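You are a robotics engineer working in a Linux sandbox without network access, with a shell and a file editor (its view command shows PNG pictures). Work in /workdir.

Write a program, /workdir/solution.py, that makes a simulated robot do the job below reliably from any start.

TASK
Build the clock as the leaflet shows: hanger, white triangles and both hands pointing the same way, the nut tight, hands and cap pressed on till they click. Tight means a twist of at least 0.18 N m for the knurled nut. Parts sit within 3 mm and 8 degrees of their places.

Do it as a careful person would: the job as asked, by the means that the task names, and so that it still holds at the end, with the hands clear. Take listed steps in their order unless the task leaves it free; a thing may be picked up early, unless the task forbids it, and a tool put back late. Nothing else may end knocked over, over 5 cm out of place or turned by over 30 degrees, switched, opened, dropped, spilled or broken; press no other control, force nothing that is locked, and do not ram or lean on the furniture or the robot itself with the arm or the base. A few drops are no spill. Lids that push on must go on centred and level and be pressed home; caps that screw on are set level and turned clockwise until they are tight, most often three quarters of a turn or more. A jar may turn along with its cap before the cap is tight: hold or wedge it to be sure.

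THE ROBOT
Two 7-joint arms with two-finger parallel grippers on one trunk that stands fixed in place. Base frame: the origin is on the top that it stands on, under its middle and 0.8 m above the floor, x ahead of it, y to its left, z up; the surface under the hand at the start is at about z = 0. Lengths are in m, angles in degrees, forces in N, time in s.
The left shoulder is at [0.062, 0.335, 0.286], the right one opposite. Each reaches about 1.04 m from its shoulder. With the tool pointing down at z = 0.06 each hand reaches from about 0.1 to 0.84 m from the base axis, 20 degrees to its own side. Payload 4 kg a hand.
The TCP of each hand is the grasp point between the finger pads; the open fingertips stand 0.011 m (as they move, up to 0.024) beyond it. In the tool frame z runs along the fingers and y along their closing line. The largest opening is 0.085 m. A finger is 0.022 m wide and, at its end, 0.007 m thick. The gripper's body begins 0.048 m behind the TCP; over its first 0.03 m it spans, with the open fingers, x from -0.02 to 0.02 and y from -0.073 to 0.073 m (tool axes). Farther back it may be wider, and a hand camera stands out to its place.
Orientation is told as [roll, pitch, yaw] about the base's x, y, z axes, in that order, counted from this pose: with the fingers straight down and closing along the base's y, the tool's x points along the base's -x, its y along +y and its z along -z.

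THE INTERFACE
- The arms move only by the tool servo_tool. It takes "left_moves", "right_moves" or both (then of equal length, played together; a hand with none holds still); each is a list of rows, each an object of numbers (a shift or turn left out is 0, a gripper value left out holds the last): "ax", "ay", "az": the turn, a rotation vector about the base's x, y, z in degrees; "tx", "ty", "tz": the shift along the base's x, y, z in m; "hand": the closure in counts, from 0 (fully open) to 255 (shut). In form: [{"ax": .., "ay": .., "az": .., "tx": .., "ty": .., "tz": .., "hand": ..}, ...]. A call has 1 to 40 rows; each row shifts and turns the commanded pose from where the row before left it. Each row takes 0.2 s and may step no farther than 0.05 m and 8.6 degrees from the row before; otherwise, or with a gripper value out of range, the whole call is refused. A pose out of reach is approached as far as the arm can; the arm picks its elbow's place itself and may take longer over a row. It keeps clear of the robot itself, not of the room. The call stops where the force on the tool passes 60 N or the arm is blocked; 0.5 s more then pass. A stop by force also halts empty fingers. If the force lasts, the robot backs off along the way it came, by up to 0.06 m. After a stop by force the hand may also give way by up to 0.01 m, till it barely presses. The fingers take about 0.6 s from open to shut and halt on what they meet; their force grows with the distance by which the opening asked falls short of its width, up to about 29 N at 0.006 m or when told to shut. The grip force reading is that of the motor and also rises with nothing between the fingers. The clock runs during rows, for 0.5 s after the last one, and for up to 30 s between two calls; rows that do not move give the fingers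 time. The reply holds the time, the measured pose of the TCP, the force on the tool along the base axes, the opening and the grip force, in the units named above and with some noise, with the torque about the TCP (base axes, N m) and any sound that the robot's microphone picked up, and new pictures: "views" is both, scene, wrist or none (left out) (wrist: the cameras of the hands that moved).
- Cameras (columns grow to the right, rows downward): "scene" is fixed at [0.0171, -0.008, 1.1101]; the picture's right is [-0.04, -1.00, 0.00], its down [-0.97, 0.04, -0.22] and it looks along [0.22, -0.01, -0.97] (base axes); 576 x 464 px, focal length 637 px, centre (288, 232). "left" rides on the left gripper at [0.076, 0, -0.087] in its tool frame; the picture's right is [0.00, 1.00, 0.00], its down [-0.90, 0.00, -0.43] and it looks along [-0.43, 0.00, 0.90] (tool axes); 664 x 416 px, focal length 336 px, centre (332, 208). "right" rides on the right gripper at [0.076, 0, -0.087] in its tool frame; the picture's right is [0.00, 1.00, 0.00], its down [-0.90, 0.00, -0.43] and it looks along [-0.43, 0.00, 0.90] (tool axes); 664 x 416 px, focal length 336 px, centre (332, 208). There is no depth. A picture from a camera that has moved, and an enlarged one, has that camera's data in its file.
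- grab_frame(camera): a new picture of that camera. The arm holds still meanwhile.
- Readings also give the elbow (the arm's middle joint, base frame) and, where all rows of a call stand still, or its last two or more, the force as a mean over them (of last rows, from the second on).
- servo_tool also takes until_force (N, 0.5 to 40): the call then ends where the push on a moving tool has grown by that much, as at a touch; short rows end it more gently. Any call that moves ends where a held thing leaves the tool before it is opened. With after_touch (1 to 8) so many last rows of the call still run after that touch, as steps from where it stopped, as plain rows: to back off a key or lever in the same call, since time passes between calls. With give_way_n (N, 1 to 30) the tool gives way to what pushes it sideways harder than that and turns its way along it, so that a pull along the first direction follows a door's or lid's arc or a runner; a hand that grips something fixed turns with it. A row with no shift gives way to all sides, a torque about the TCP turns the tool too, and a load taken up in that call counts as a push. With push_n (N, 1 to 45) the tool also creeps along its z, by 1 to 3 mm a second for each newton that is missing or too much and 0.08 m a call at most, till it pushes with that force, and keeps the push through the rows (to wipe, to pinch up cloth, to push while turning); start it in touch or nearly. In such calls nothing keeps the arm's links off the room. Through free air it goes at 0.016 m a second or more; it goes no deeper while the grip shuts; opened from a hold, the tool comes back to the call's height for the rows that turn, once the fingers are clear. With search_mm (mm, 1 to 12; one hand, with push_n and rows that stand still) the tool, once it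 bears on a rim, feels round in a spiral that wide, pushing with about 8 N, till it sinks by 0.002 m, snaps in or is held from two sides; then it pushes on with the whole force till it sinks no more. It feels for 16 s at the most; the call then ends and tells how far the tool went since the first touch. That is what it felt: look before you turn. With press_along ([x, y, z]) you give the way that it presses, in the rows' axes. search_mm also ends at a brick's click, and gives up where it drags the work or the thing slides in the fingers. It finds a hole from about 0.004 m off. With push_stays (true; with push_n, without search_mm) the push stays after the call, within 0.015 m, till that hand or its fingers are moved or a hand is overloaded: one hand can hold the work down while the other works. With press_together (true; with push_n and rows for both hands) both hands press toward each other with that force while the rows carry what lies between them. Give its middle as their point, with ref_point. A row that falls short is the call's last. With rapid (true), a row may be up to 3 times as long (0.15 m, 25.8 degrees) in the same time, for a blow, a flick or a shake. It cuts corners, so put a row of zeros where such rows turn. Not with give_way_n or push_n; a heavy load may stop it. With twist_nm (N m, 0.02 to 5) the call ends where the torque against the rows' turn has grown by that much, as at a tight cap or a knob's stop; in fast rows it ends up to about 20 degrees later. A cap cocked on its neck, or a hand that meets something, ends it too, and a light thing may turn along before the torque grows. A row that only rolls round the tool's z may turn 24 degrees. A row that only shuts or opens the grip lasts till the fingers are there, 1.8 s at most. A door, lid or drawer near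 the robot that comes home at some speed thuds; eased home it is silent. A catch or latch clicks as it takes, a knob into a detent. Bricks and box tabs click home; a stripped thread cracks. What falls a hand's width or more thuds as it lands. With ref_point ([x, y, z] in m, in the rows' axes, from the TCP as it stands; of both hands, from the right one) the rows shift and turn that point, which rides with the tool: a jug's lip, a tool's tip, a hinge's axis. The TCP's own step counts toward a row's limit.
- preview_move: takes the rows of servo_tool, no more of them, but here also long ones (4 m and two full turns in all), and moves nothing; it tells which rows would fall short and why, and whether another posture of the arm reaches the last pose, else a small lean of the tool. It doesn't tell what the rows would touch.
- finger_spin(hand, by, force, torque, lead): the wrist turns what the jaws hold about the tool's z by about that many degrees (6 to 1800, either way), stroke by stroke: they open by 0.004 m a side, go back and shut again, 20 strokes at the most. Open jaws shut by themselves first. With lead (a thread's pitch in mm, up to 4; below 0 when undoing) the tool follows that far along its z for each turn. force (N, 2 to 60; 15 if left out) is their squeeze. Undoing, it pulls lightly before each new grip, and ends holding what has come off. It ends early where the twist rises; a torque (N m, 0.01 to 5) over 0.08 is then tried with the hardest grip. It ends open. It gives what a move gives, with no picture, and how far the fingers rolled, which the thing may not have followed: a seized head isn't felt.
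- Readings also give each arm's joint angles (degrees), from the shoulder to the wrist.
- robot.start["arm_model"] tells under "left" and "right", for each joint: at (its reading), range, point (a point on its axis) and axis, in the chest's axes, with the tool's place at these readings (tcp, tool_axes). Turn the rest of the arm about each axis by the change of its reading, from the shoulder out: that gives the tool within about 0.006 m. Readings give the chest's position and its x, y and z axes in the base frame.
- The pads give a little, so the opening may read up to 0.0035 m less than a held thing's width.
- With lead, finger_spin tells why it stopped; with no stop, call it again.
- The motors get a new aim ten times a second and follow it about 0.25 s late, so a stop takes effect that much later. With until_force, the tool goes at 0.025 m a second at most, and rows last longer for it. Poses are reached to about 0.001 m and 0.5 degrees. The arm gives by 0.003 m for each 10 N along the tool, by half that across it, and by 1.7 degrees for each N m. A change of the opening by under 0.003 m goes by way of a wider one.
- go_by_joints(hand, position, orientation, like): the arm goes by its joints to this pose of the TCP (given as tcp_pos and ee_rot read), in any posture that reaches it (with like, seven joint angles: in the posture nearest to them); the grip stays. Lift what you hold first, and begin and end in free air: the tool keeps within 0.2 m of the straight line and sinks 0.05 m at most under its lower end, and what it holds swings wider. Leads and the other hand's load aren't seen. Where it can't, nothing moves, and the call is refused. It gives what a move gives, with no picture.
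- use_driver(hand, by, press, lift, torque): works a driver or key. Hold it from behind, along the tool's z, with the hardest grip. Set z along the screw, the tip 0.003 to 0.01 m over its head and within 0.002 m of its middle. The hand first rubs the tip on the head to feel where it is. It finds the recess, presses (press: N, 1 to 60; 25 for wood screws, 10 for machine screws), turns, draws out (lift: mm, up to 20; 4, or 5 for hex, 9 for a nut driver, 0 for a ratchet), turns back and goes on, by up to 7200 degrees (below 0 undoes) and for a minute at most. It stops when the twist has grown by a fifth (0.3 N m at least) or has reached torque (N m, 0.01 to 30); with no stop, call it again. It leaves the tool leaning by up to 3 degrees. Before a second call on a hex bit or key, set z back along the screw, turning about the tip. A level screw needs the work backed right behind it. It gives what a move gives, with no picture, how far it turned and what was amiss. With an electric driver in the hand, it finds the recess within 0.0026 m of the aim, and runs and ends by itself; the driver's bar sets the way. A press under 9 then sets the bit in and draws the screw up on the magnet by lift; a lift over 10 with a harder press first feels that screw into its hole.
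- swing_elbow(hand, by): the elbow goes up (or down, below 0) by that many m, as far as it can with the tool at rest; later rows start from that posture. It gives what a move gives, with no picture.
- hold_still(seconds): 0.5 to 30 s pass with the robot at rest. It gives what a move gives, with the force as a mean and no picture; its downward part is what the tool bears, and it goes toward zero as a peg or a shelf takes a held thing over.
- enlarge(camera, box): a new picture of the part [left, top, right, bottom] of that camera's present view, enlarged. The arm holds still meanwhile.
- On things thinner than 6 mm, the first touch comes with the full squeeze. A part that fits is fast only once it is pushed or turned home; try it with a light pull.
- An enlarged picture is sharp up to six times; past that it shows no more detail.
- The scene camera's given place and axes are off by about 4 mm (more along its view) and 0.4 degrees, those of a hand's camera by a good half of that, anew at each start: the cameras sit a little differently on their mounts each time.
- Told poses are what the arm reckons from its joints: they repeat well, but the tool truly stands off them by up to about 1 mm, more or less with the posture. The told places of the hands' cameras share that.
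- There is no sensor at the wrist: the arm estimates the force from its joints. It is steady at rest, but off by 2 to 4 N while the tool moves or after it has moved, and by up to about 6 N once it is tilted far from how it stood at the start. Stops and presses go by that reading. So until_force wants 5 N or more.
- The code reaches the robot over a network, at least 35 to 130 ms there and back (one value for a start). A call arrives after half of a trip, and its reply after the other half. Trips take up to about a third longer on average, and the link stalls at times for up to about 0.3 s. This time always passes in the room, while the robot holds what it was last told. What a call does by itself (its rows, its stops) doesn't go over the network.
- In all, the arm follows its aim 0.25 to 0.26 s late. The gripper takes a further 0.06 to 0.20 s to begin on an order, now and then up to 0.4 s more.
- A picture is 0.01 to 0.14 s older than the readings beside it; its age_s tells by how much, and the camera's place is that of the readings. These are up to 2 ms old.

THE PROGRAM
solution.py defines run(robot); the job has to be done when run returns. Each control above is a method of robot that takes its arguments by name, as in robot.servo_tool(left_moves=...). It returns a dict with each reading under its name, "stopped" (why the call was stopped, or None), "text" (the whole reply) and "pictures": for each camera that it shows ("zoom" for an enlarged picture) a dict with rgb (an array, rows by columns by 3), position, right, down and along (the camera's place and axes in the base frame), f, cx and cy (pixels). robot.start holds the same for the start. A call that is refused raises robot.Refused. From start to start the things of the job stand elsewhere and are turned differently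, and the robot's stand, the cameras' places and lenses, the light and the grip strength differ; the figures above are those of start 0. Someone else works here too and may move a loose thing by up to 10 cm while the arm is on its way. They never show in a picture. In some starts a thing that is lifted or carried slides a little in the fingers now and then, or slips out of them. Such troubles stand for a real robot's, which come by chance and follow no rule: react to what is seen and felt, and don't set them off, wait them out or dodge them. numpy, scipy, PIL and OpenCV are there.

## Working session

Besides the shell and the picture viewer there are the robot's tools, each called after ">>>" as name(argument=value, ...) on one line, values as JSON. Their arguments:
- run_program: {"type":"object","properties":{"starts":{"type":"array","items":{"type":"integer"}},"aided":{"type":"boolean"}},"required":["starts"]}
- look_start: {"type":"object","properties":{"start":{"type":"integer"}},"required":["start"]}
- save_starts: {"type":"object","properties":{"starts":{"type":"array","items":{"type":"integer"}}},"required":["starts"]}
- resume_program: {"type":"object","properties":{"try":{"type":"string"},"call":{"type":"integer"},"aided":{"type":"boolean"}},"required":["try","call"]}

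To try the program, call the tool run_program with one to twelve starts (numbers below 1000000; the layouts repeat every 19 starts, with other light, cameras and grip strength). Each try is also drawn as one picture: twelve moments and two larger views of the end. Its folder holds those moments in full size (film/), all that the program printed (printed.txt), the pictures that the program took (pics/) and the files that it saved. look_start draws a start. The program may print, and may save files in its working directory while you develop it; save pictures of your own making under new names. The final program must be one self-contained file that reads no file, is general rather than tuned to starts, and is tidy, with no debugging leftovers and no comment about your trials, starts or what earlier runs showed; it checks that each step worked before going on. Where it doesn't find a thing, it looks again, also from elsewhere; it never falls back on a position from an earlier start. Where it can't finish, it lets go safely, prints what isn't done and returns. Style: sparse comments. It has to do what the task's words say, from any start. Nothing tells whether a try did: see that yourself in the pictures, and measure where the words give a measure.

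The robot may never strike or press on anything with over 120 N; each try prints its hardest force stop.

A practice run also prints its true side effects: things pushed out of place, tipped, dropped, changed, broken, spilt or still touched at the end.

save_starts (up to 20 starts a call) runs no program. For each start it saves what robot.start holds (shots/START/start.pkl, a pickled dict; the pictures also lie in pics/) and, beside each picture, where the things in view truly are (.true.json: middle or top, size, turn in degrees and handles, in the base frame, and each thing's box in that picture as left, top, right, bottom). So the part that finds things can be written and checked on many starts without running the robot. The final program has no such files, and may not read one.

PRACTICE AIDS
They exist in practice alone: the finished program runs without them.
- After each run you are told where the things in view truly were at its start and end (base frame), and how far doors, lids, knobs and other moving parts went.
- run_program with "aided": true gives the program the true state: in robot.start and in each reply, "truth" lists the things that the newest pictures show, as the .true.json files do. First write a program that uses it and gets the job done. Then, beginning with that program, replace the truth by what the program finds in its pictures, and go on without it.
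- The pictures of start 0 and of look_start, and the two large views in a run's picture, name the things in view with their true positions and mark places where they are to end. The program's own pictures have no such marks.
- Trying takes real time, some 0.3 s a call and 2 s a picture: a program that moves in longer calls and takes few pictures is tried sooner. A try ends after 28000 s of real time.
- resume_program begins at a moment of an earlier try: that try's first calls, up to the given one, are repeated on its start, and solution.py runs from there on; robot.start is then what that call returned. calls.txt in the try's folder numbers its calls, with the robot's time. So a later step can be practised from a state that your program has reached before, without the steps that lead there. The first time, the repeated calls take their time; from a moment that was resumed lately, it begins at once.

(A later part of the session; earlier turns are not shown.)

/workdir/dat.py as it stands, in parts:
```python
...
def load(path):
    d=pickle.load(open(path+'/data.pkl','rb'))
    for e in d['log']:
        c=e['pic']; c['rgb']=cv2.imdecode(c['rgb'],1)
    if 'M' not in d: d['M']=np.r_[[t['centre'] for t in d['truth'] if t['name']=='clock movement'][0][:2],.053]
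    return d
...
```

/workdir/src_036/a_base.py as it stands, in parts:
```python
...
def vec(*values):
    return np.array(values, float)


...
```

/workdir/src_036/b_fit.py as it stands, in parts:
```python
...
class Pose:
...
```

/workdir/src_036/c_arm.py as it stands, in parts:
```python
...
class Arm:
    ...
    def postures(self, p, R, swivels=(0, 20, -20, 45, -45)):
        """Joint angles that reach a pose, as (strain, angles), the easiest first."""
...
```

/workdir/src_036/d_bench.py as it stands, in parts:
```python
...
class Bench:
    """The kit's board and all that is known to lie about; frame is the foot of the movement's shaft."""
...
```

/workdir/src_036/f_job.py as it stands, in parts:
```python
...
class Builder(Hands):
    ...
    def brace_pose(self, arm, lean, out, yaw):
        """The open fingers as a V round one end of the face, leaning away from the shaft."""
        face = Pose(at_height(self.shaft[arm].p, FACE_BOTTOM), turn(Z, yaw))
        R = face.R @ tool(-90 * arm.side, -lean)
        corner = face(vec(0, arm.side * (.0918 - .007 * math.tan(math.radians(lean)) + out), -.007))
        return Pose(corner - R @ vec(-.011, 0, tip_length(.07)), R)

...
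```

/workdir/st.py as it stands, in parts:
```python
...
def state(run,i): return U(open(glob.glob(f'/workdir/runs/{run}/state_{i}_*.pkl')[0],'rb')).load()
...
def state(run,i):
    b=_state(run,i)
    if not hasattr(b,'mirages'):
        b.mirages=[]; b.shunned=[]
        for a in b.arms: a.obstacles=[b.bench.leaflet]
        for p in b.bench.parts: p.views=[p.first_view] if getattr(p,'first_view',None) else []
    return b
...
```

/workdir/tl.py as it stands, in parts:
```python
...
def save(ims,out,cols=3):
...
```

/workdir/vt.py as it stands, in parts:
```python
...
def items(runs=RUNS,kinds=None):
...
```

```bash
cd /workdir && grep -n "finger_spin" -B3 -A1 runs/036_start156/calls.txt | cut -c1-260 | head -60; ls runs/036_start156/film; grep -h "holder" runs/0[23]*/log.txt | sort | uniq -c; grep -l "holder right 1[38]\|holder left 1[38]\|holder .* 23" runs/*/log.txt
```

```text
250-250 379.4 s servo_tool
251-251 386.0 s servo_tool
252-252 386.8 s servo_tool
253:253 408.5 s finger_spin
254-254 409.8 s servo_tool
--
275-275 436.9 s servo_tool
276-276 439.3 s servo_tool
277-277 440.7 s servo_tool
278:278 513.5 s finger_spin
279:279 582.0 s finger_spin
280:280 658.6 s finger_spin
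281-281 660.2 s servo_tool
282:282 721.2 s finger_spin
283-283 722.8 s servo_tool
284:284 792.6 s finger_spin
285-285 794.2 s servo_tool
286:286 864.4 s finger_spin
287-287 866.0 s servo_tool
288:288 936.1 s finger_spin
289-289 937.7 s servo_tool
--
312-312 975.1 s servo_tool
313-313 977.5 s servo_tool
314-314 979.3 s servo_tool
315:315 1045.9 s finger_spin
316:316 1068.8 s finger_spin
317-317 1070.4 s servo_tool
318:318 1132.1 s finger_spin
319-319 1134.5 s servo_tool
320:320 1201.0 s finger_spin
321-321 1203.4 s servo_tool
322:322 1231.7 s finger_spin
323-323 1233.0 s servo_tool
324:324 1269.9 s finger_spin
325:325 1275.7 s finger_spin
326-326 1278.0 s servo_tool
327:327 1314.4 s finger_spin
328-328 1316.2 s servo_tool
00_0s.png
01_41s.png
02_84s.png
03_120s.png
04_178s.png
05_263s.png
06_408s.png
07_793s.png
08_1201s.png
09_1413s.png
10_1649s.png
11_1922s.png
      1     holder, lean = self.choose_holder()
      1   File "solution.py", line 1959, in choose_holder
      2   holder left 23
      5   holder left 28
     15   holder left 33
      4   holder right 18
     13   holder right 33
runs/033_start118/log.txt
runs/033_start127/log.txt
runs/035_start135/log.txt
runs/035_start137/log.txt
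runs/036_start146/log.txt
runs/036_start156/log.txt
```

```bash
cd /workdir && for r in 033_start118 033_start127 035_start135 035_start137 036_start146; do echo == $r; sed -n '/DONE knurled/,/DONE tight/p' runs/$r/log.txt | grep -E "holder|spin \[|DONE" | cut -c1-200 | sed -E 's/\\nstopped[^]]*//'; done; sed -n '/DONE knurled/,/DONE tight/p' runs/036_start154/log.txt | grep -E "holder|spin \[|DONE" | sed -E 's/\\nstopped[^]]*//'| cut -c1-200
python - <<'E'
from PIL import Image
ims=[Image.open(f'/workdir/runs/036_start156/film/{n}.png') for n in ('07_793s','08_1201s')]
w,h=ims[0].size; print(w,h)
out=Image.new('RGB',(1400,700))
for i,im in enumerate(ims): out.paste(im.crop((w*.42,h*.08,w*.42+h*.62,h*.70)).resize((700,700),Image.LANCZOS),(700*i,0))
out.save('/workdir/v/brace156.png')
E
```

```text
== 033_start118
DONE knurled nut 686.5 1289 cpu 284
  holder right 18
   spin ['fingers rolled: 765.0\nstrokes: 6'] [ 0.2844 -0.0095  0.0949] -71 []
   spin ['fingers rolled: 920.0\nstrokes: 6'] [ 0.2853 -0.0091  0.0963] 89 []
   spin ['fingers rolled: 119.0\nstrokes: 3] [ 0.2842 -0.0094  0.1002] -161 []
   spin ['fingers rolled: 830.0\nstrokes: 6'] [ 0.285  -0.01    0.1014] 89 []
   spin ['fingers rolled: 641.0\nstrokes: 7] [ 0.2853 -0.0099  0.1019] 147 []
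   spin ['fingers rolled: 960.0\nstrokes: 6'] [ 0.2849 -0.0098  0.1033] 88 []
   spin ['fingers rolled: 900.0\nstrokes: 6'] [ 0.2842 -0.0094  0.1038] 88 []
   spin ['fingers rolled: 154.0\nstrokes: 3] [ 0.2853 -0.0098  0.0906] -5 []
   spin ['fingers rolled: 2.0\nstrokes: 2] [ 0.2853 -0.0097  0.0904] -6 []
DONE tightening the nut 1251.3 2361 cpu 286
== 033_start127
DONE knurled nut 445.6 757 cpu 60
  holder right 18
   spin ['fingers rolled: 705.0\nstrokes: 8'] [ 0.2866 -0.0091  0.0966] -68 []
   spin ['fingers rolled: 751.0\nstrokes: 6'] [ 0.2858 -0.0089  0.0963] 77 []
   spin ['fingers rolled: 357.0\nstrokes: 4] [ 0.2855 -0.0101  0.1008] -101 []
   spin ['fingers rolled: 890.0\nstrokes: 6'] [ 0.2866 -0.0088  0.1021] 89 []
   spin ['fingers rolled: 900.0\nstrokes: 6'] [ 0.2872 -0.009   0.1038] 89 []
   spin ['fingers rolled: 518.0\nstrokes: 6'] [ 0.2869 -0.009   0.1056] 112 []
   spin ['fingers rolled: 920.0\nstrokes: 6'] [ 0.2867 -0.0085  0.1072] 92 []
   spin ['fingers rolled: 129.0\nstrokes: 3] [ 0.2865 -0.0091  0.0905] 7 []
   spin ['fingers rolled: 2.0\nstrokes: 2] [ 0.2861 -0.0093  0.0902] 5 []
DONE tightening the nut 1041.4 1960 cpu 61
== 035_start135
DONE knurled nut 494.7 939 cpu 138
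  holder left 23
   spin ['fingers rolled: 920.0\nstrokes: 6'] [ 0.2836 -0.0618  0.0957] 180 []
   spin ['fingers rolled: 720.0\nstrokes: 5'] [ 0.2836 -0.0621  0.095 ] 180 []
   spin ['fingers rolled: 149.0\nstrokes: 3] [ 0.2838 -0.0627  0.0946] 180 []
   spin ['fingers rolled: 232.0\nstrokes: 4] [ 0.2844 -0.0631  0.0931] -26 []
   spin ['fingers rolled: 1.0\nstrokes: 2] [ 0.2842 -0.0629  0.093 ] -28 []
   spin ['fingers rolled: 253.0\nstrokes: 5] [ 0.2824 -0.0656  0.0934] -31 []
   spin ['fingers rolled: 1.0\nstrokes: 2] [ 0.2819 -0.0655  0.0934] -31 []
   spin ['fingers rolled: 203.0\nstrokes: 6] [ 0.2824 -0.0692  0.093 ] -47 []
   spin ['fingers rolled: 21.0\nstrokes: 2] [ 0.2819 -0.0695  0.0928] -80 []
== 035_start137
DONE knurled nut 458.3 793 cpu 91
  holder right 18
   spin ['fingers rolled: 460.0\nstrokes: 6'] [ 0.2864 -0.0071  0.0964] -73 []
   spin ['fingers rolled: 920.0\nstrokes: 6'] [ 0.2876 -0.0077  0.095 ] 86 []
   spin ['fingers rolled: 399.0\nstrokes: 5] [ 0.2871 -0.0078  0.0963] -102 []
   spin ['fingers rolled: 2.0\nstrokes: 2] [ 0.2871 -0.0078  0.0962] -109 []
DONE tightening the nut 733.0 1504 cpu 92
== 036_start146
DONE knurled nut 481.5 868 cpu 63
  holder left 23
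   spin ['fingers rolled: 900.0\nstrokes: 6'] [ 0.2854 -0.0097  0.0929] -160 []
   spin ['fingers rolled: 900.0\nstrokes: 6'] [ 0.2849 -0.0109  0.0917] -160 []
   spin ['fingers rolled: 165.0\nstrokes: 3] [ 0.2851 -0.0107  0.0914] -97 []
   spin ['fingers rolled: 1.0\nstrokes: 2] [ 0.2852 -0.0107  0.0914] -98 []
DONE tightening the nut 695.0 1588 cpu 64
DONE knurled nut 475.4 892 cpu 95
  holder left 28
   spin ['fingers rolled: 920.0\nstrokes: 6'] [ 0.2851 -0.0604  0.0944] 180 []
   spin ['fingers rolled: 890.0\nstrokes: 6'] [ 0.2852 -0.061   0.0923] -170 []
   spin ['fingers rolled: 405.0\nstrokes: 5] [ 0.2848 -0.0611  0.0908] 21 []
   spin ['fingers rolled: 2.0\nstrokes: 2] [ 0.2847 -0.0614  0.0902] 17 []
DONE tightening the nut 720.4 1763 cpu 96
640 400
```

View /workdir/v/brace156.png

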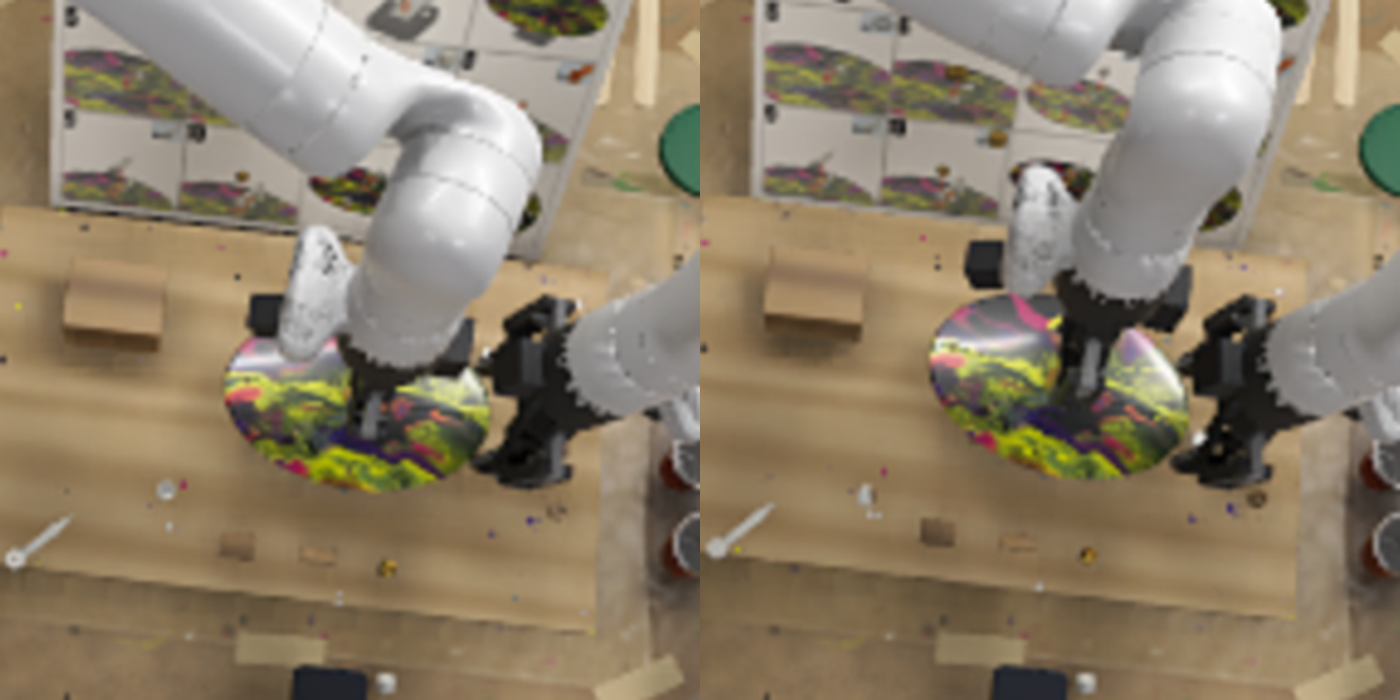

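```bash
cd /workdir && cat st.py; cat > t_hold.py <<'E'
from st import *
b=state('036_start156',7); f0=b.bench.frame
print([ (a.name,a.range.round().tolist()) for a in b.arms])
for x in (.285,.335):
  for y in (-.16,-.11,-.06,-.01,.04,.09,.14):
    fr=Pose(vec(x,y,0),f0.R); b.bench=Bench(fr); b.shaft={a:fr for a in b.arms}
    out=[]
    for a in b.arms:
        a.obstacles=[b.bench.leaflet]
        o={}
        for lean in (33,28,23,18,13):
            p=b.brace_pose(a,lean,0,0); ps=a.postures(p.p,p.R)
            if ps: o[lean]=round(float(ps[0][0]),1)
        out.append(f'{a.name} {o}')
    print(x,y,*out)
E
python t_hold.py; for s in 145 151 155; do sed -n '/DONE knurled/,/DONE tight/p' runs/036_start$s/log.txt | grep -E "holder|spin \[" | sed -E 's/\\nstopped[^]]*//'| cut -c1-200; done; grep -h "  mount" runs/03[3-6]*/log.txt | grep -oE "\] \[ ?0\.[0-9]+ +-?0\.[0-9]+" | awk '{gsub(/[][]/,""); printf "%.3f %.2f\n",$1-((($1*1000+2.5)%5)-2.5)/1000,$2}' | sort | uniq -c
```

```text
import sys,pickle,glob; sys.path.insert(0,'/workdir')
import core; from core import *
np.set_printoptions(precision=4,suppress=True,linewidth=200)
class U(pickle.Unpickler):
    def persistent_load(s,k): return None if k=='robot' else getattr(core,k)
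def state(run,i): return U(open(glob.glob(f'/workdir/runs/{run}/state_{i}_*.pkl')[0],'rb')).load()
_state=state
def state(run,i):
    b=_state(run,i)
    if not hasattr(b,'mirages'):
        b.mirages=[]; b.shunned=[]
        for a in b.arms: a.obstacles=[b.bench.leaflet]
        for p in b.bench.parts: p.views=[p.first_view] if getattr(p,'first_view',None) else []
    return b
KN={k.name:k for k in (HANGER,RUBBER,STEEL,NUT,STUD,HOUR,MINUTE,CAP)}
[('left', [[-175.0, 175.0], [-126.0, 126.0], [-175.0, 175.0], [2.0, 145.0], [-175.0, 175.0], [-117.0, 117.0], [-175.0, 175.0]]), ('right', [[-175.0, 175.0], [-126.0, 126.0], [-175.0, 175.0], [2.0, 145.0], [-175.0, 175.0], [-117.0, 117.0], [-175.0, 175.0]])]
0.285 -0.16 left {33: 0.6, 28: 0.2, 23: 0.2, 18: 0.2, 13: 0.0} right {}
0.285 -0.11 left {33: 1.2, 28: 0.5, 23: 0.5, 18: 0.4, 13: 0.0} right {}
0.285 -0.06 left {28: 0.8, 23: 0.6, 18: 0.7, 13: 0.5} right {}
0.285 -0.01 left {23: 0.8, 18: 0.9, 13: 0.8} right {18: 0.9, 13: 1.0}
0.285 0.04 left {13: 1.1} right {23: 0.7, 18: 0.8, 13: 0.6}
0.285 0.09 left {} right {33: 1.3, 28: 0.6, 23: 0.5, 18: 0.5, 13: 0.2}
0.285 0.14 left {} right {33: 0.9, 28: 0.3, 23: 0.3, 18: 0.2, 13: 0.0}
0.335 -0.16 left {33: 0.0, 28: 0.0, 23: 0.0, 18: 0.0, 13: 0.0} right {33: 0.5, 28: 0.6, 23: 0.6, 18: 0.6, 13: 0.6}
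0.335 -0.11 left {33: 0.3, 28: 0.1, 23: 0.0, 18: 0.0, 13: 0.0} right {33: 0.6, 28: 0.7, 23: 0.6, 18: 0.6, 13: 0.6}
0.335 -0.06 left {33: 0.5, 28: 0.4, 23: 0.2, 18: 0.1, 13: 0.0} right {33: 0.7, 28: 0.7, 23: 0.6, 18: 0.5, 13: 0.5}
0.335 -0.01 left {33: 0.6, 28: 0.5, 23: 0.4, 18: 0.3, 13: 0.2} right {33: 0.7, 28: 0.6, 23: 0.5, 18: 0.4, 13: 0.3}
0.335 0.04 left {33: 0.7, 28: 0.6, 23: 0.6, 18: 0.5, 13: 0.4} right {33: 0.5, 28: 0.4, 23: 0.3, 18: 0.2, 13: 0.0}
0.335 0.09 left {33: 0.7, 28: 0.7, 23: 0.6, 18: 0.6, 13: 0.5} right {33: 0.4, 28: 0.2, 23: 0.1, 18: 0.0, 13: 0.0}
0.335 0.14 left {33: 0.6, 28: 0.6, 23: 0.6, 18: 0.6, 13: 0.6} right {33: 0.1, 28: 0.0, 23: 0.0, 18: 0.0, 13: 0.0}
  holder right 33
   spin ['fingers rolled: 1030.0\nstrokes: 6'] [ 0.3342 -0.0595  0.095 ] 150 []
   spin ['fingers rolled: 826.0\nstrokes: 7'] [ 0.3352 -0.0593  0.0942] -137 []
   spin ['fingers rolled: 143.0\nstrokes: 4] [ 0.3355 -0.0589  0.0946] -115 []
   spin ['fingers rolled: 1.0\nstrokes: 2] [ 0.3354 -0.059   0.0947] -115 []
  holder right 33
   spin ['fingers rolled: 1030.0\nstrokes: 6'] [ 0.3355 -0.1106  0.0937] 150 []
   spin ['fingers rolled: 770.0\nstrokes: 5'] [ 0.3347 -0.1104  0.0916] 100 []
   spin ['fingers rolled: 181.0\nstrokes: 4] [ 0.3347 -0.1105  0.0915] -87 []
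   spin ['fingers rolled: 1.0\nstrokes: 2] [ 0.3349 -0.1106  0.0914] -89 []
  holder right 33
   spin ['fingers rolled: 1030.0\nstrokes: 6'] [ 0.3348 -0.0595  0.0951] 150 []
   spin ['fingers rolled: 770.0\nstrokes: 5'] [ 0.3352 -0.0594  0.0939] 100 []
   spin ['fingers rolled: 181.0\nstrokes: 4] [ 0.3354 -0.0593  0.094 ] -94 []
   spin ['fingers rolled: 1.0\nstrokes: 2] [ 0.3351 -0.0587  0.0941] -94 []
     12 0.285 -0.01
      6 0.285 -0.06
      4 0.285 -0.11
      4 0.335 -0.01
     14 0.335 -0.06
     10 0.335 -0.11
      8 0.335 -0.16
     12 0.335 0.04
      4 0.335 0.14
```

```bash
cd /workdir && for s in 145 146 147 148 149 150 151 152 153 154 155 156; do f=runs/036_start$s/log.txt; printf "$s "; for k in "shun" "slipped" "set down" "tamp" "examine" "no click" "lies at" "gone" "short [0-9]* [A-Za-z]" "OOR" "follow" "refused" "creep held" "touched" "insert (" "   lower"; do printf "%s:%s  " "${k:0:9}" $(grep -c -- "$k" $f); done; echo; done; python - <<'E'
import glob,json,re
from collections import Counter
c={}
for d in sorted(glob.glob('/workdir/shots/*')):
    for f in glob.glob(d+'/**/*scene*.true.json',recursive=True):
        t=json.load(open(f)); t=t if isinstance(t,list) else t.get('things',t)
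        for x in t:
            n=x.get('name')
            if n=='clock movement': c[int(d.split('/')[-1])%19]=tuple(round(v,3) for v in x['middle'][:2])
            if n=='poured clock face': c.setdefault(int(d.split('/')[-1])%19,(round(x['middle'][0]-.065,3),round(x['middle'][1]-.2,3)))
print(sorted(c.items()))
E
```

```text
145 shun:0  slipped:1  set down:0  tamp:1  examine:0  no click:0  lies at:0  gone:0  short [0-:0  OOR:0  follow:0  refused:0  creep hel:2  touched:1  insert (:16     lower:1  
146 shun:0  slipped:1  set down:5  tamp:0  examine:1  no click:0  lies at:0  gone:0  short [0-:0  OOR:0  follow:1  refused:0  creep hel:0  touched:0  insert (:11     lower:1  
147 shun:1  slipped:0  set down:3  tamp:0  examine:2  no click:0  lies at:0  gone:0  short [0-:0  OOR:0  follow:0  refused:0  creep hel:0  touched:0  insert (:11     lower:1  
148 shun:0  slipped:0  set down:2  tamp:0  examine:0  no click:0  lies at:0  gone:0  short [0-:0  OOR:0  follow:0  refused:0  creep hel:0  touched:0  insert (:11     lower:1  
149 shun:0  slipped:0  set down:0  tamp:0  examine:0  no click:0  lies at:0  gone:0  short [0-:0  OOR:0  follow:0  refused:0  creep hel:0  touched:0  insert (:11     lower:1  
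150 shun:0  slipped:0  set down:1  tamp:0  examine:0  no click:0  lies at:0  gone:0  short [0-:0  OOR:0  follow:0  refused:0  creep hel:0  touched:0  insert (:11     lower:1  
151 shun:0  slipped:0  set down:1  tamp:1  examine:0  no click:0  lies at:0  gone:0  short [0-:0  OOR:0  follow:0  refused:0  creep hel:0  touched:0  insert (:11     lower:1  
152 shun:2  slipped:0  set down:5  tamp:1  examine:1  no click:0  lies at:1  gone:0  short [0-:3  OOR:0  follow:0  refused:1  creep hel:0  touched:0  insert (:12     lower:1  
153 shun:2  slipped:1  set down:6  tamp:0  examine:1  no click:0  lies at:1  gone:0  short [0-:1  OOR:0  follow:1  refused:1  creep hel:0  touched:0  insert (:12     lower:1  
154 shun:0  slipped:0  set down:2  tamp:0  examine:0  no click:0  lies at:0  gone:0  short [0-:0  OOR:0  follow:0  refused:0  creep hel:0  touched:0  insert (:11     lower:1  
155 shun:0  slipped:0  set down:2  tamp:0  examine:0  no click:0  lies at:0  gone:0  short [0-:0  OOR:0  follow:0  refused:0  creep hel:0  touched:0  insert (:11     lower:1  
156 shun:1  slipped:0  set down:7  tamp:0  examine:2  no click:0  lies at:0  gone:0  short [0-:1  OOR:0  follow:0  refused:0  creep hel:14  touched:1  insert (:22     lower:1  Traceback (most recent call last):
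  File "<stdin>", line 10, in <module>
KeyError: 'middle'
```

```bash
cd /workdir && for s in 145 146 147 148 149 150 151 152 153 154 155 156; do echo "== $s"; grep -E "shun|slipped|set down|tamp|examine|no click|lies at|gone|OOR|follow|refused|creep held|touched|insert \((1|-|0, 1|0, -)|lower \((1|-|0, 1|0, -)|DONE" runs/036_start$s/log.txt | cut -c1-110 | awk '/^DONE/{last=$2" "$3; next} {print "[after " last "]" $0}'; done
```

```text
== 145
[after finding the]the hanger slipped out of the right hand
[after finding the]   touched 0.0007 F [0.6 0.  3.2]
[after finding the]   insert (1, 0) short 1.5 rise 0.0 off [ 0.31 -0.17] F [-0.1 -0.3  2.3] gap 0.024 []
[after hanger 205.7]   creep held 0.003 [array([-0.3709,  0.5101, -2.4958])] [array([ 1. , -1.5,  8.6])]
[after hanger 205.7]   creep held 0.003 [array([-1.1468,  0.6012, -2.5019])] [array([ 1.9, -1.1, 10.1])]
[after hanger 205.7]   insert (1, 0) short 29.3 rise 0.0 off [ 1.15 -0.6 ] F [ 1.9 -1.1 10.1] gap 0.0328 []
[after hanger 205.7]   insert (-1, 0) short 17.1 rise 0.0 off [ 0.27 -1.03] F [0.3 0.3 2.1] gap 0.0328 []
[after hanger 205.7]   tamp 0.0014 short -0.0 F [-1.1  2.4  4.2]
[after face 370.9]   insert (1, 0) short 2.6 rise 2.9 off [ 0.42 -0.03] F [1.4 1.3 0.9] gap 0.0204 []
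[after face 370.9]   insert (-1, 0) short 3.0 rise 2.9 off [-0.21 -0.43] F [1.  0.4 2. ] gap 0.0204 []
== 146
[after rubber washer]  set down stud [ 0.1654 -0.0908  0.01  ] tilt 0 short 0.0010
[after rubber washer]  set down stud [0.2053 0.1904 0.0089] tilt 0 short -0.0001
[after steel washer]  set down knurled nut [ 0.1647 -0.1706  0.0097] tilt 0 short 0.0001
[after stud 2]  set down stud [0.1649 0.2487 0.0091] tilt 0 short 0.0001
[after stud 2]   follow []
[after stud 2]the stud slipped out of the right hand
[after stud 2]  examine stud [0.2344 0.1302 0.0158]
[after stud 2]  set down stud [0.189  0.1688 0.0118] tilt 47 short -0.0004
== 147
[after rubber washer]  shun 1
[after rubber washer]  set down stud [ 0.4363 -0.1805  0.0088] tilt 0 short -0.0002
[after rubber washer]  set down stud [0.2562 0.0795 0.0088] tilt 0 short -0.0002
[after rubber washer]  examine stud [ 0.2624 -0.1211  0.009 ]
[after rubber washer]  examine stud [ 0.2623 -0.0504  0.016 ]
[after rubber washer]  set down stud [0.2619 0.1796 0.0098] tilt 47 short -0.0003
== 148
[after hanger 145.7]  set down rubber washer [0.2141 0.061  0.0155] tilt 0 short 0.0020
[after rubber washer]  set down stud [0.2346 0.0205 0.0102] tilt 0 short 0.0012
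== 149
== 150
[after rubber washer]  set down stud [ 0.2349 -0.0803  0.0089] tilt 0 short -0.0001
== 151
[after hanger 150.3]   tamp 0.0014 short 0.3 F [ 0.  -0.6  3.9]
[after rubber washer]  set down stud [0.2549 0.0499 0.0099] tilt 0 short 0.0009
== 152
[after hanger 143.3]   tamp 0.0014 short 0.4 F [-0.9 -0.1  6.9]
[after steel washer]  shun 1
[after steel washer]  examine knurled nut [0.3086 0.1482 0.009 ]
[after stud 2]   refused it found no way there; nothing moved
[after stud 2]  shun 2
[after stud 2]  set down stud [0.2224 0.07   0.0261] tilt 90 short -0.0002
[after stud 2]  set down stud [0.2206 0.1099 0.0124] tilt 47 short -0.0004
[after stud 3]  set down stud [0.24   0.1096 0.0078] tilt 47 short -0.0023
[after stud 3]  lies at [ 0.3433 -0.0235  0.0666] t51 s0.81
[after stud 4]  set down hour hand [0.2145 0.0698 0.0099] tilt 0 short -0.0003
[after minute hand]  set down cap [ 0.2146 -0.2906  0.0114] tilt 0 short 0.0019
== 153
[after stud 3]   refused it found no way there; nothing moved
[after stud 3]  shun 2
[after stud 3]   follow []
[after stud 3]the stud slipped out of the right hand
[after stud 3]  examine stud [ 0.1805 -0.4522  0.007 ]
[after stud 3]  set down stud [0.2122 0.0238 0.0121] tilt 47 short -0.0008
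[after stud 3]  set down stud [0.2106 0.0207 0.0101] tilt 47 short -0.0004
[after stud 3]  lies at [ 0.3345 -0.0743  0.0715] t90 s0.76
[after stud 3]  set down stud [0.3095 0.0199 0.0151] tilt 90 short -0.0009
[after stud 3]  set down stud [0.3088 0.0198 0.014 ] tilt 90 short -0.0021
[after stud 3]  set down stud [0.309  0.0208 0.0166] tilt 90 short 0.0005
[after stud 3]  set down stud [0.2505 0.0208 0.0111] tilt 47 short -0.0009
[after stud 3]  shun 2
== 154
[after rubber washer]  set down minute hand [0.186  0.0995 0.0084] tilt 0 short -0.0006
[after stud 4]  set down hour hand [ 0.1636 -0.1408  0.013 ] tilt 6 short 0.0032
== 155
[after rubber washer]  set down stud [ 0.4349 -0.1792  0.0086] tilt 0 short -0.0004
[after steel washer]  set down knurled nut [ 0.2148 -0.2394  0.0157] tilt 0 short 0.0021
== 156
[after rubber washer]  set down stud [0.2056 0.1309 0.0086] tilt 0 short -0.0004
[after squaring the]  set down stud [0.1788 0.1692 0.0086] tilt 53 short -0.0024
[after squaring the]  examine stud [ 0.2522 -0.1338  0.009 ]
[after squaring the]  examine stud [ 0.2687 -0.1326  0.016 ]
[after squaring the]  set down stud [ 0.1593 -0.1701  0.0105] tilt 47 short -0.0005
[after squaring the]  set down stud [0.2501 0.1903 0.0108] tilt 46 short 0.0007
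[after stud 4]  shun 2
[after stud 4]   touched 0.0007 F [-1.3  0.5  2.7]
[after stud 4]  set down hour hand [0.2037 0.2493 0.0077] tilt 1 short -0.0014
[after stud 4]   creep held 0.006 [array([ 0.0524, -0.8731, -3.9811])] [array([-0.2, -0.4,  9.7])]
[after stud 4]   creep held 0.006 [array([ 0.0218, -0.9967, -4.2676])] [array([-1.1,  0. ,  8.7])]
[after stud 4]   insert (1, 0) short 23.6 rise 0.0 off [-0.02  1.  ] F [-1.1  0.   8.7] gap 0.014 []
[after stud 4]   creep held 0.006 [array([-1.3739, -0.5072, -4.295 ])] [array([2. , 0.2, 8.5])]
[after stud 4]   insert (-1, 0) short 23.6 rise 0.0 off [1.37 0.51] F [2.  0.2 8.5] gap 0.014 []
[after stud 4]   creep held 0.006 [array([-0.4563, -1.3612, -4.2808])] [array([-0.9,  1.2,  8.8])]
[after stud 4]   insert (0, 1) short 23.6 rise 0.0 off [0.46 1.36] F [-0.9  1.2  8.8] gap 0.014 []
[after stud 4]   creep held 0.006 [array([ 0.219 ,  0.2395, -4.0808])] [array([-1.5, -1.5, 10.3])]
[after stud 4]   insert (0, -1) short 23.4 rise 0.0 off [-0.22 -0.24] F [-1.5 -1.5 10.3] gap 0.014 []
[after stud 4]   creep held 0.006 [array([ 0.5078, -1.7916, -4.0553])] [array([-1.7,  1.7,  9.4])]
[after stud 4]   insert (1.8, 0) short 23.4 rise 0.0 off [-0.51  1.79] F [-1.7  1.7  9.4] gap 0.014 []
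[after stud 4]   creep held 0.006 [array([-2.1137, -0.2249, -4.206 ])] [array([ 1.7, -0.6,  9.8])]
[after stud 4]   insert (-1.8, 0) short 23.5 rise 0.0 off [2.11 0.22] F [ 1.7 -0.6  9.8] gap 0.014 []
[after stud 4]   creep held 0.006 [array([ 0.3397, -2.0472, -4.0668])] [array([-1.3,  1.4,  8.9])]
[after stud 4]   insert (1, 1.3) short 23.4 rise 0.0 off [-0.34  2.05] F [-1.3  1.4  8.9] gap 0.014 []
[after stud 4]   creep held 0.006 [array([-1.1668,  0.529 , -4.2947])] [array([-1.1, -1.1,  9.2])]
[after stud 4]   insert (-1, -1.3) short 23.6 rise 0.0 off [ 1.17 -0.53] F [-1.1 -1.1  9.2] gap 0.014 []
[after stud 4]   creep held 0.006 [array([-1.1708, -1.933 , -4.0946])] [array([-0.3,  2.4,  8.2])]
[after stud 4]   insert (-1, 1.3) short 23.4 rise 0.0 off [1.17 1.93] F [-0.3  2.4  8.2] gap 0.014 []
[after stud 4]   creep held 0.006 [array([ 0.8982,  0.1371, -4.0664])] [array([-3.9, -0.5,  9.7])]
[after stud 4]   insert (1, -1.3) short 23.4 rise 0.0 off [-0.9  -0.14] F [-3.9 -0.5  9.7] gap 0.014 []
[after stud 4]  set down hour hand [0.2053 0.1296 0.0088] tilt 1 short -0.0002
[after stud 4]   creep held 0.006 [array([-0.1964, -0.8996, -3.9929])] [array([-0.7,  0.2,  8.5])]
[after stud 4]   creep held 0.006 [array([-0.0127, -0.9128, -4.1063])] [array([-2.1,  1.2,  8. ])]
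[after stud 4]   insert (1, 0) short 23.4 rise 0.0 off [0.01 0.91] F [-2.1  1.2  8. ] gap 0.014 []
[after stud 4]   creep held 0.006 [array([-1.3242, -0.8899, -3.6857])] [array([ 0.9, -0.2,  9.4])]
[after stud 4]   insert (-1, 0) short 23.0 rise 0.0 off [1.32 0.89] F [ 0.9 -0.2  9.4] gap 0.014 []
[after stud 4]  set down hour hand [0.2052 0.129  0.0094] tilt 4 short 0.0004
```

```bash
cd /workdir && sed -n '/DONE stud 3/,/DONE stud 4/p' runs/036_start152/log.txt | grep -v "   scan\|force on the tool" | cut -c1-170; echo ======; sed -n '/DONE stud 3/,/DONE stud 4/p' runs/036_start153/log.txt | grep -v "   scan\|force on the tool" | cut -c1-170
```

```text
DONE stud 3 933.8 1746 cpu 93
  grasp stud right cost 2.3 direct True slant 47 yaw -179 open 0.027 p [0.197  0.1098 0.0345]
   spot stud [0.2239 0.1098 0.0101] s0.85 t46
  grasp stud right cost 5.7 direct False slant 3 yaw 44 open 0.027 p [0.2174 0.1052 0.036 ]
   alone [0.2242 0.1097 0.0101] s0.84 t46 both [0.2241 0.1097 0.01  ] s0.85/0.84 t46 base 77
   spot stud [0.2242 0.1097 0.0101] s0.84 t46
  grasp stud right cost 4.8 direct False slant 3 yaw 44 open 0.027 p [0.2175 0.1054 0.036 ]
   alone [0.2245 0.1097 0.0101] s0.88 t46 both [0.2244 0.1097 0.0099] s0.86/0.86 t46 base 82
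   spot stud [0.2244 0.1097 0.0101] s0.86 t46
   gripped gap 0.0137 force 24.3 at [ 0.0006 -0.0002  0.0003]
   hand stud was [ 7.   0.  26.4] now [ 4.   0.3 26.4] steady z26.3 s0.52 free z23.5 s0.70 turn 1.0 gap 0.0137
   hand stud was [ 4.   0.3 26.4] now [ 4.2 -0.3 26.4] steady z26.2 s0.45 free z23.6 s0.65 turn 1.0 gap 0.0137
   hand stud was [ 4.2 -0.3 26.4] now [ 3.9  0.4 26.4] steady z26.3 s0.49 free z24.7 s0.65 turn 1.0 gap 0.0137
  set down stud [0.24   0.1096 0.0078] tilt 47 short -0.0023
  grasp stud right cost 2.3 direct True slant 47 yaw 0 open 0.027 p [0.2203 0.1097 0.0341]
   spot stud [0.2437 0.1101 0.01  ] s0.84 t45
  grasp stud right cost 2.3 direct True slant 44 yaw 3 open 0.027 p [0.2233 0.1108 0.0352]
   alone [0.2441 0.1099 0.0101] s0.89 t45 both [0.2444 0.11   0.0091] s0.84/0.82 t45 base 13
   spot stud [0.2441 0.11   0.0101] s0.82 t45
   gripped gap 0.014 force 25.9 at [-0.0004 -0.0002  0.0001]
   hand stud was [-3.   0.  32.7] now [-4.6  0.2 32.7] steady z31.8 s0.58 free z31.8 s0.55 turn 0.9 gap 0.014
   hand stud was [-4.6  0.2 32.7] now [-4.5  0.2 32.7] steady z32.8 s0.57 free z33.2 s0.60 turn 1.5 gap 0.014
   hole right [-0.06  0.1   0.  ] s0.81 [-0.3   0.02  0.  ] s0.67
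   hand stud was [-4.5  0.2 32.7] now [-4.5  0.3 32.7] steady z33.0 s0.63 free z33.0 s0.64 turn 1.7 gap 0.014
   stir from [0.62 0.24] to -2.7 F [-1.3  3.2  2.8] gap 0.0137 corner 8.8 True
   insert (0, 0) short 3.3 rise 0.0 off [ 0.12 -0.06] F [-1.3  3.2  2.8] gap 0.0137 []
  seated stud off [ 0.3 -0.9  8. ] yaw 0.0 tilt 0.0 [0.18 0.26 0.28 0.08 0.09]
  seated stud off [ 0.9 -0.5  8. ] yaw 0.0 tilt 0.0 [0.17 0.26 0.27 0.2  0.15]
  lies at [ 0.3433 -0.0235  0.0666] t51 s0.81
  grasp stud right cost 3.4 direct True slant 51 yaw 1 open 0.027 p [ 0.3227 -0.0229  0.091 ]
   alone [ 0.3427 -0.0234  0.0668] s0.84 t52 both [ 0.343  -0.0234  0.0657] s0.67/0.79 t51 base 37
   spot stud [ 0.3425 -0.0234  0.0665] s0.79 t51
  grasp stud right cost 3.1 direct True slant 51 yaw 1 open 0.027 p [ 0.3221 -0.0226  0.0911]
   alone [ 0.343  -0.0236  0.0667] s0.87 t52 both [ 0.343  -0.0235  0.0662] s0.72/0.83 t51 base 33
   spot stud [ 0.3429 -0.0235  0.0665] s0.83 t51
   gripped gap 0.0137 force 26.0 at [0.     0.     0.0001]
   hand stud was [-6.1  0.  31.4] now [-7.   0.  31.4] steady z30.8 s0.58 free z31.2 s0.58 turn 0.5 gap 0.0137
   hand stud was [-7.   0.  31.4] now [-6.9  0.1 31.4] steady z31.5 s0.60 free z31.8 s0.67 turn 1.6 gap 0.0137
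   hole right [ 0.13 -0.41  0.  ] s0.84 [-0.21  0.1   0.  ] s0.62
   hand stud was [-6.9  0.1 31.4] now [-6.9  0.1 31.4] steady z31.5 s0.60 free z32.0 s0.61 turn 1.7 gap 0.0137
   stir from [ 0.07 -0.4 ] to -4.5 F [-2.2 -0.4  2.2] gap 0.0137 corner 7.5 True
   insert (0, 0) short 1.5 rise 0.0 off [ 0.07 -0.3 ] F [-2.2 -0.4  2.2] gap 0.0137 []
  seated stud off [ 1.3 -0.2  0. ] yaw 0.0 tilt 0.1 [0.87 0.16 0.24 0.09 0.1 ]
DONE stud 4 1079.9 1975 cpu 116
======
DONE stud 3 738.1 1548 cpu 75
  grasp stud left cost 11.0 direct False slant 60 yaw 0 open 0.027 p [ 0.1409 -0.1676  0.0225]
   short 17 left hand would fall short: row 10, 11, 12, 13, 16 (row 10: the arm would meet the other arm; short by 0.006 m and 2.0 degrees; another posture of the arm rea
   refused it found no way there; nothing moved
  shun 2
  grasp stud right cost 11.8 direct False slant 60 yaw 124 open 0.027 p [ 0.1597 -0.1776  0.0225]
   spot stud [ 0.1533 -0.1681  0.016 ] s0.87 t180
  grasp stud right cost 11.0 direct False slant 60 yaw 124 open 0.027 p [ 0.16   -0.1781  0.0225]
   spot stud [ 0.1535 -0.1676  0.016 ] s0.85 t180
   gripped gap 0.014 force 28.1 at [ 0.0006 -0.0005 -0.0011]
   hand stud was [ 1.7 -0.  13.9] now [ 1.2 -0.1 13.9] steady z13.6 s0.74 free z13.7 s0.75 turn 0.7 gap 0.014
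   hand stud was [ 1.2 -0.1 13.9] now [ 1.2 -0.1 13.9] steady z13.9 s0.77 free z13.9 s0.78 turn 0.8 gap 0.014
   stop servo_tool stopped in row 14 (right hand): the held thing left the tool; the commanded pose is now the measured one
   follow []
the stud slipped out of the right hand
  examine stud [ 0.1805 -0.4522  0.007 ]
   alone [ 0.181  -0.4525  0.007 ] s0.83 t90 both [ 0.1806 -0.4524  0.0064] s0.76/0.81 t90 base 53
   spot stud [ 0.1809 -0.4526  0.007 ] s0.81 t90
   alone [ 0.1811 -0.4523  0.007 ] s0.79 t90 both [ 0.1811 -0.4524  0.0069] s0.80/0.76 t90 base 42
   spot stud [ 0.1811 -0.4524  0.0069] s0.76 t90
  grasp stud right cost 11.4 direct False slant 15 yaw 120 open 0.027 p [ 0.1858 -0.4642  0.0277]
   alone [ 0.1813 -0.4522  0.007 ] s0.78 t90 both [ 0.181  -0.4524  0.0068] s0.65/0.47 t90 base 41
   spot stud [ 0.1813 -0.4522  0.007 ] s0.78 t90
  grasp stud right cost 11.2 direct False slant 16 yaw 121 open 0.027 p [ 0.1862 -0.464   0.0276]
   alone [ 0.1814 -0.4525  0.007 ] s0.80 t90 both [ 0.1813 -0.4525  0.0073] s0.80/0.77 t90 base 47
   spot stud [ 0.1813 -0.4526  0.007 ] s0.77 t90
   gripped gap 0.0137 force 27.9 at [-0.0001  0.0003 -0.0006]
   hand stud was [ 6.8 -0.  22.6] now [ 6.2  0.1 22.6] steady z22.7 s0.69 free z22.5 s0.68 turn 1.0 gap 0.0137
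   hand stud was [ 6.2  0.1 22.6] now [ 6.2  0.1 22.6] steady z22.8 s0.72 free z22.5 s0.73 turn 0.9 gap 0.0137
   hand stud was [ 6.2  0.1 22.6] now [ 6.1  0.2 22.6] steady z22.7 s0.67 free z22.5 s0.69 turn 0.8 gap 0.0137
  set down stud [0.2122 0.0238 0.0121] tilt 47 short -0.0008
  grasp stud right cost 2.6 direct True slant 47 yaw 134 open 0.027 p [0.2292 0.0152 0.0378]
   spot stud [0.2116 0.0216 0.016 ] s0.83 t90
  grasp stud right cost 9.5 direct False slant 30 yaw 125 open 0.027 p [0.2218 0.0099 0.0368]
   alone [0.2116 0.0216 0.0158] s0.85 t89 both [0.2116 0.0216 0.0159] s0.83/0.85 t90 base 24
   spot stud [0.2116 0.0216 0.0159] s0.85 t90
   gripped gap 0.014 force 27.7 at [-0.0001  0.0005 -0.0006]
   hand stud was [ 2.7  0.  25. ] now [ 2.1  0.1 25. ] steady z24.5 s0.67 free z24.0 s0.68 turn 0.7 gap 0.014
   hand stud was [ 2.1  0.1 25. ] now [ 2.1  0.1 25. ] steady z24.7 s0.65 free z24.0 s0.64 turn 0.6 gap 0.014
   hand stud was [ 2.1  0.1 25. ] now [ 2.1  0.2 25. ] steady z24.8 s0.68 free z24.3 s0.68 turn 0.4 gap 0.014
  set down stud [0.2106 0.0207 0.0101] tilt 47 short -0.0004
  grasp stud right cost 2.0 direct True slant 47 yaw 180 open 0.027 p [0.2321 0.0207 0.0344]
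   spot stud [0.2069 0.0201 0.0101] s0.91 t47
  grasp stud right cost 2.7 direct True slant 47 yaw 176 open 0.027 p [0.2255 0.0224 0.0359]
   alone [0.2069 0.0203 0.0101] s0.87 t47 both [0.2068 0.0204 0.0099] s0.78/0.82 t47 base 12
   spot stud [0.2069 0.0204 0.0101] s0.82 t47
   gripped gap 0.014 force 27.9 at [ 0.     -0.0003 -0.0008]
   hand stud was [-5.4 -0.  30.8] now [-6.9  0.2 30.8] steady z29.9 s0.56 free z29.9 s0.61 turn 0.8 gap 0.014
   hand stud was [-6.9  0.2 30.8] now [-6.9  0.3 30.8] steady z31.0 s0.64 free z30.4 s0.67 turn 2.0 gap 0.014
   hole right [-0.36  0.02  0.  ] s0.88 [-0.02 -0.01  0.  ] s0.71
   hand stud was [-6.9  0.3 30.8] now [-7.2  0.3 30.8] steady z30.8 s0.70 free z30.1 s0.70 turn 0.7 gap 0.014
   stir from [-0.24 -0.19] to -3.0 F [0.6 1.  2.3] gap 0.014 corner 7.0 True
   insert (0, 0) short 3.4 rise 0.0 off [-0.24 -0.09] F [0.6 1.  2.3] gap 0.014 []
  seated stud off [-0.3  0.7  0. ] yaw -0.0 tilt 0.0 [0.24 0.18 0.24 0.21 0.18]
  seated stud off [ 0.5  0.7 20. ] yaw -0.0 tilt 0.0 [0.14 0.21 0.19 0.21 0.31]
  lies at [ 0.3345 -0.0743  0.0715] t90 s0.76
  grasp stud right cost 9.3 direct False slant 6 yaw -174 open 0.027 p [ 0.3446 -0.0712  0.0903]
   alone [ 0.3344 -0.0739  0.0716] s0.83 t90 both [ 0.3339 -0.0739  0.0729] s0.76/0.82 t90 base 9
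   spot stud [ 0.3344 -0.074   0.0715] s0.82 t90
  grasp stud right cost 9.3 direct False slant 6 yaw -174 open 0.027 p [ 0.3445 -0.0709  0.0903]
   alone [ 0.3347 -0.0741  0.0716] s0.85 t90 both [ 0.3341 -0.0741  0.0726] s0.79/0.86 t90 base 9
   spot stud [ 0.3346 -0.0741  0.0716] s0.86 t90
   gripped gap 0.0137 force 27.2 at [0.0005 0.0001 0.0002]
   hand stud was [10.8  0.  19.1] now [ 9.5  0.1 19.1] steady z19.1 s0.75 free z19.0 s0.75 turn 0.6 gap 0.0137
   hand stud was [ 9.5  0.1 19.1] now [ 9.4  0.1 19.1] steady z19.2 s0.75 free z19.3 s0.77 turn 0.4 gap 0.0137
   hand stud was [ 9.4  0.1 19.1] now [ 9.4  0.1 19.1] steady z19.1 s0.73 free z19.0 s0.76 turn 0.6 gap 0.0137
  set down stud [0.3095 0.0199 0.0151] tilt 90 short -0.0009
  grasp stud right cost 8.7 direct False slant 0 yaw -180 open 0.027 p [0.3198 0.0198 0.034 ]
   spot stud [0.3077 0.0196 0.016 ] s0.88 t90
  grasp stud right cost 8.7 direct False slant 0 yaw -180 open 0.027 p [0.318  0.0197 0.0349]
   alone [0.3079 0.0196 0.0161] s0.86 t90 both [0.3073 0.0196 0.017 ] s0.87/0.86 t90 base 8
   spot stud [0.3079 0.0196 0.016 ] s0.86 t90
   gripped gap 0.014 force 27.8 at [0.0005 0.0004 0.0002]
   hand stud was [10.8  0.  19.1] now [ 9.2  0.1 19.1] steady z19.0 s0.73 free z18.6 s0.73 turn 0.6 gap 0.014
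   hand stud was [ 9.2  0.1 19.1] now [ 9.1  0.1 19.1] steady z18.9 s0.77 free z18.6 s0.77 turn 0.4 gap 0.014
   hand stud was [ 9.1  0.1 19.1] now [ 9.1  0.1 19.1] steady z18.9 s0.76 free z18.6 s0.76 turn 0.5 gap 0.014
  set down stud [0.3088 0.0198 0.014 ] tilt 90 short -0.0021
  grasp stud right cost 11.0 direct False slant 0 yaw -180 open 0.027 p [0.3192 0.0198 0.0337]
   spot stud [0.3066 0.0231 0.016 ] s0.85 t90
  grasp stud right cost 10.7 direct False slant 0 yaw 180 open 0.027 p [0.317  0.023  0.0349]
   alone [0.3069 0.0228 0.0161] s0.87 t90 both [0.306  0.023  0.0177] s0.74/0.63 t90 base 7
   spot stud [0.3069 0.0228 0.0161] s0.87 t90
   gripped gap 0.0137 force 27.8 at [-0.0002 -0.0001  0.0001]
   hand stud was [10.1  0.  18.9] now [ 8.9  0.1 18.9] steady z19.1 s0.71 free z19.1 s0.73 turn 0.6 gap 0.0137
   hand stud was [ 8.9  0.1 18.9] now [ 8.8  0.1 18.9] steady z19.0 s0.69 free z19.0 s0.70 turn 0.3 gap 0.0137
   hand stud was [ 8.8  0.1 18.9] now [ 8.8  0.1 18.9] steady z19.1 s0.70 free z19.1 s0.72 turn 0.6 gap 0.0137
  set down stud [0.309  0.0208 0.0166] tilt 90 short 0.0005
  grasp stud right cost 12.6 direct False slant 15 yaw 180 open 0.027 p [0.3247 0.0207 0.0364]
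   spot stud [0.3076 0.0197 0.016 ] s0.86 t90
  grasp stud right cost 12.5 direct False slant 15 yaw 180 open 0.027 p [0.3233 0.0195 0.0359]
   alone [0.3076 0.0199 0.016 ] s0.81 t90 both [0.3076 0.0199 0.016 ] s0.76/0.80 t90 base 7
   spot stud [0.3076 0.0199 0.016 ] s0.80 t90
   gripped gap 0.014 force 27.5 at [-0.0001  0.0008 -0.0006]
   hand stud was [10.1 -0.  22.6] now [ 8.2  0.1 22.6] steady z22.4 s0.67 free z22.6 s0.67 turn 0.4 gap 0.014
   hand stud was [ 8.2  0.1 22.6] now [ 8.2  0.1 22.6] steady z22.6 s0.73 free z22.5 s0.74 turn 0.5 gap 0.014
   hand stud was [ 8.2  0.1 22.6] now [ 8.2  0.1 22.6] steady z22.7 s0.73 free z22.7 s0.75 turn 0.5 gap 0.014
  set down stud [0.2505 0.0208 0.0111] tilt 47 short -0.0009
  grasp stud right cost 2.3 direct True slant 47 yaw 180 open 0.027 p [0.2715 0.0207 0.0346]
   spot stud [0.2483 0.0205 0.0101] s0.92 t47
  grasp stud right cost 3.2 direct True slant 46 yaw -176 open 0.027 p [0.2668 0.0188 0.036 ]
   alone [0.2484 0.0208 0.0101] s0.90 t48 both [0.2486 0.0204 0.0106] s0.72/0.53 t47 base 12
   spot stud [0.2484 0.0208 0.0101] s0.90 t48
  shun 2
  grasp stud left cost 4.2 direct True slant 47 yaw -176 open 0.027 p [0.2673 0.0191 0.0357]
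   alone [0.2506 0.0215 0.0101] s0.92 t47 both [0.2461 0.0216 0.0021] s0.48/0.45 t47 base 11
   spot stud [0.2506 0.0215 0.0101] s0.92 t47
  grasp stud left cost 3.1 direct True slant 46 yaw -176 open 0.027 p [0.269  0.0198 0.0361]
   alone [0.2504 0.0212 0.0101] s0.88 t46 both [0.2526 0.0206 0.0173] s0.54/0.50 t47 base 11
   spot stud [0.2504 0.0212 0.0101] s0.88 t46
   gripped gap 0.014 force 27.3 at [-0.      0.0004  0.0005]
   hand stud was [-6.4 -0.  31.7] now [-5.3 -0.  31.7] steady z32.1 s0.63 free z30.8 s0.67 turn 0.8 gap 0.014
   hand stud was [-5.3 -0.  31.7] now [-5.2 -0.  31.7] steady z31.5 s0.64 free z31.1 s0.71 turn 2.2 gap 0.014
   hole left [0.89 0.34 0.  ] s0.87 [-0.    0.02  0.  ] s0.75
   hand stud was [-5.2 -0.  31.7] now [-5.2 -0.1 31.7] steady z31.4 s0.65 free z31.3 s0.69 turn 0.9 gap 0.014
   stir from [ 0.3  -0.45] to -5.0 F [-0.7 -1.5 -1.7] gap 0.014 corner 7.8 True
   insert (0, 0) short 1.5 rise 0.0 off [ 0.4  -0.65] F [-0.7 -1.5 -1.7] gap 0.014 []
  seated stud off [ 0.3 -0.4  0. ] yaw -0.0 tilt 0.0 [0.92 0.7  0.26 0.18 0.16]
DONE stud 4 1119.3 2120 cpu 142
```

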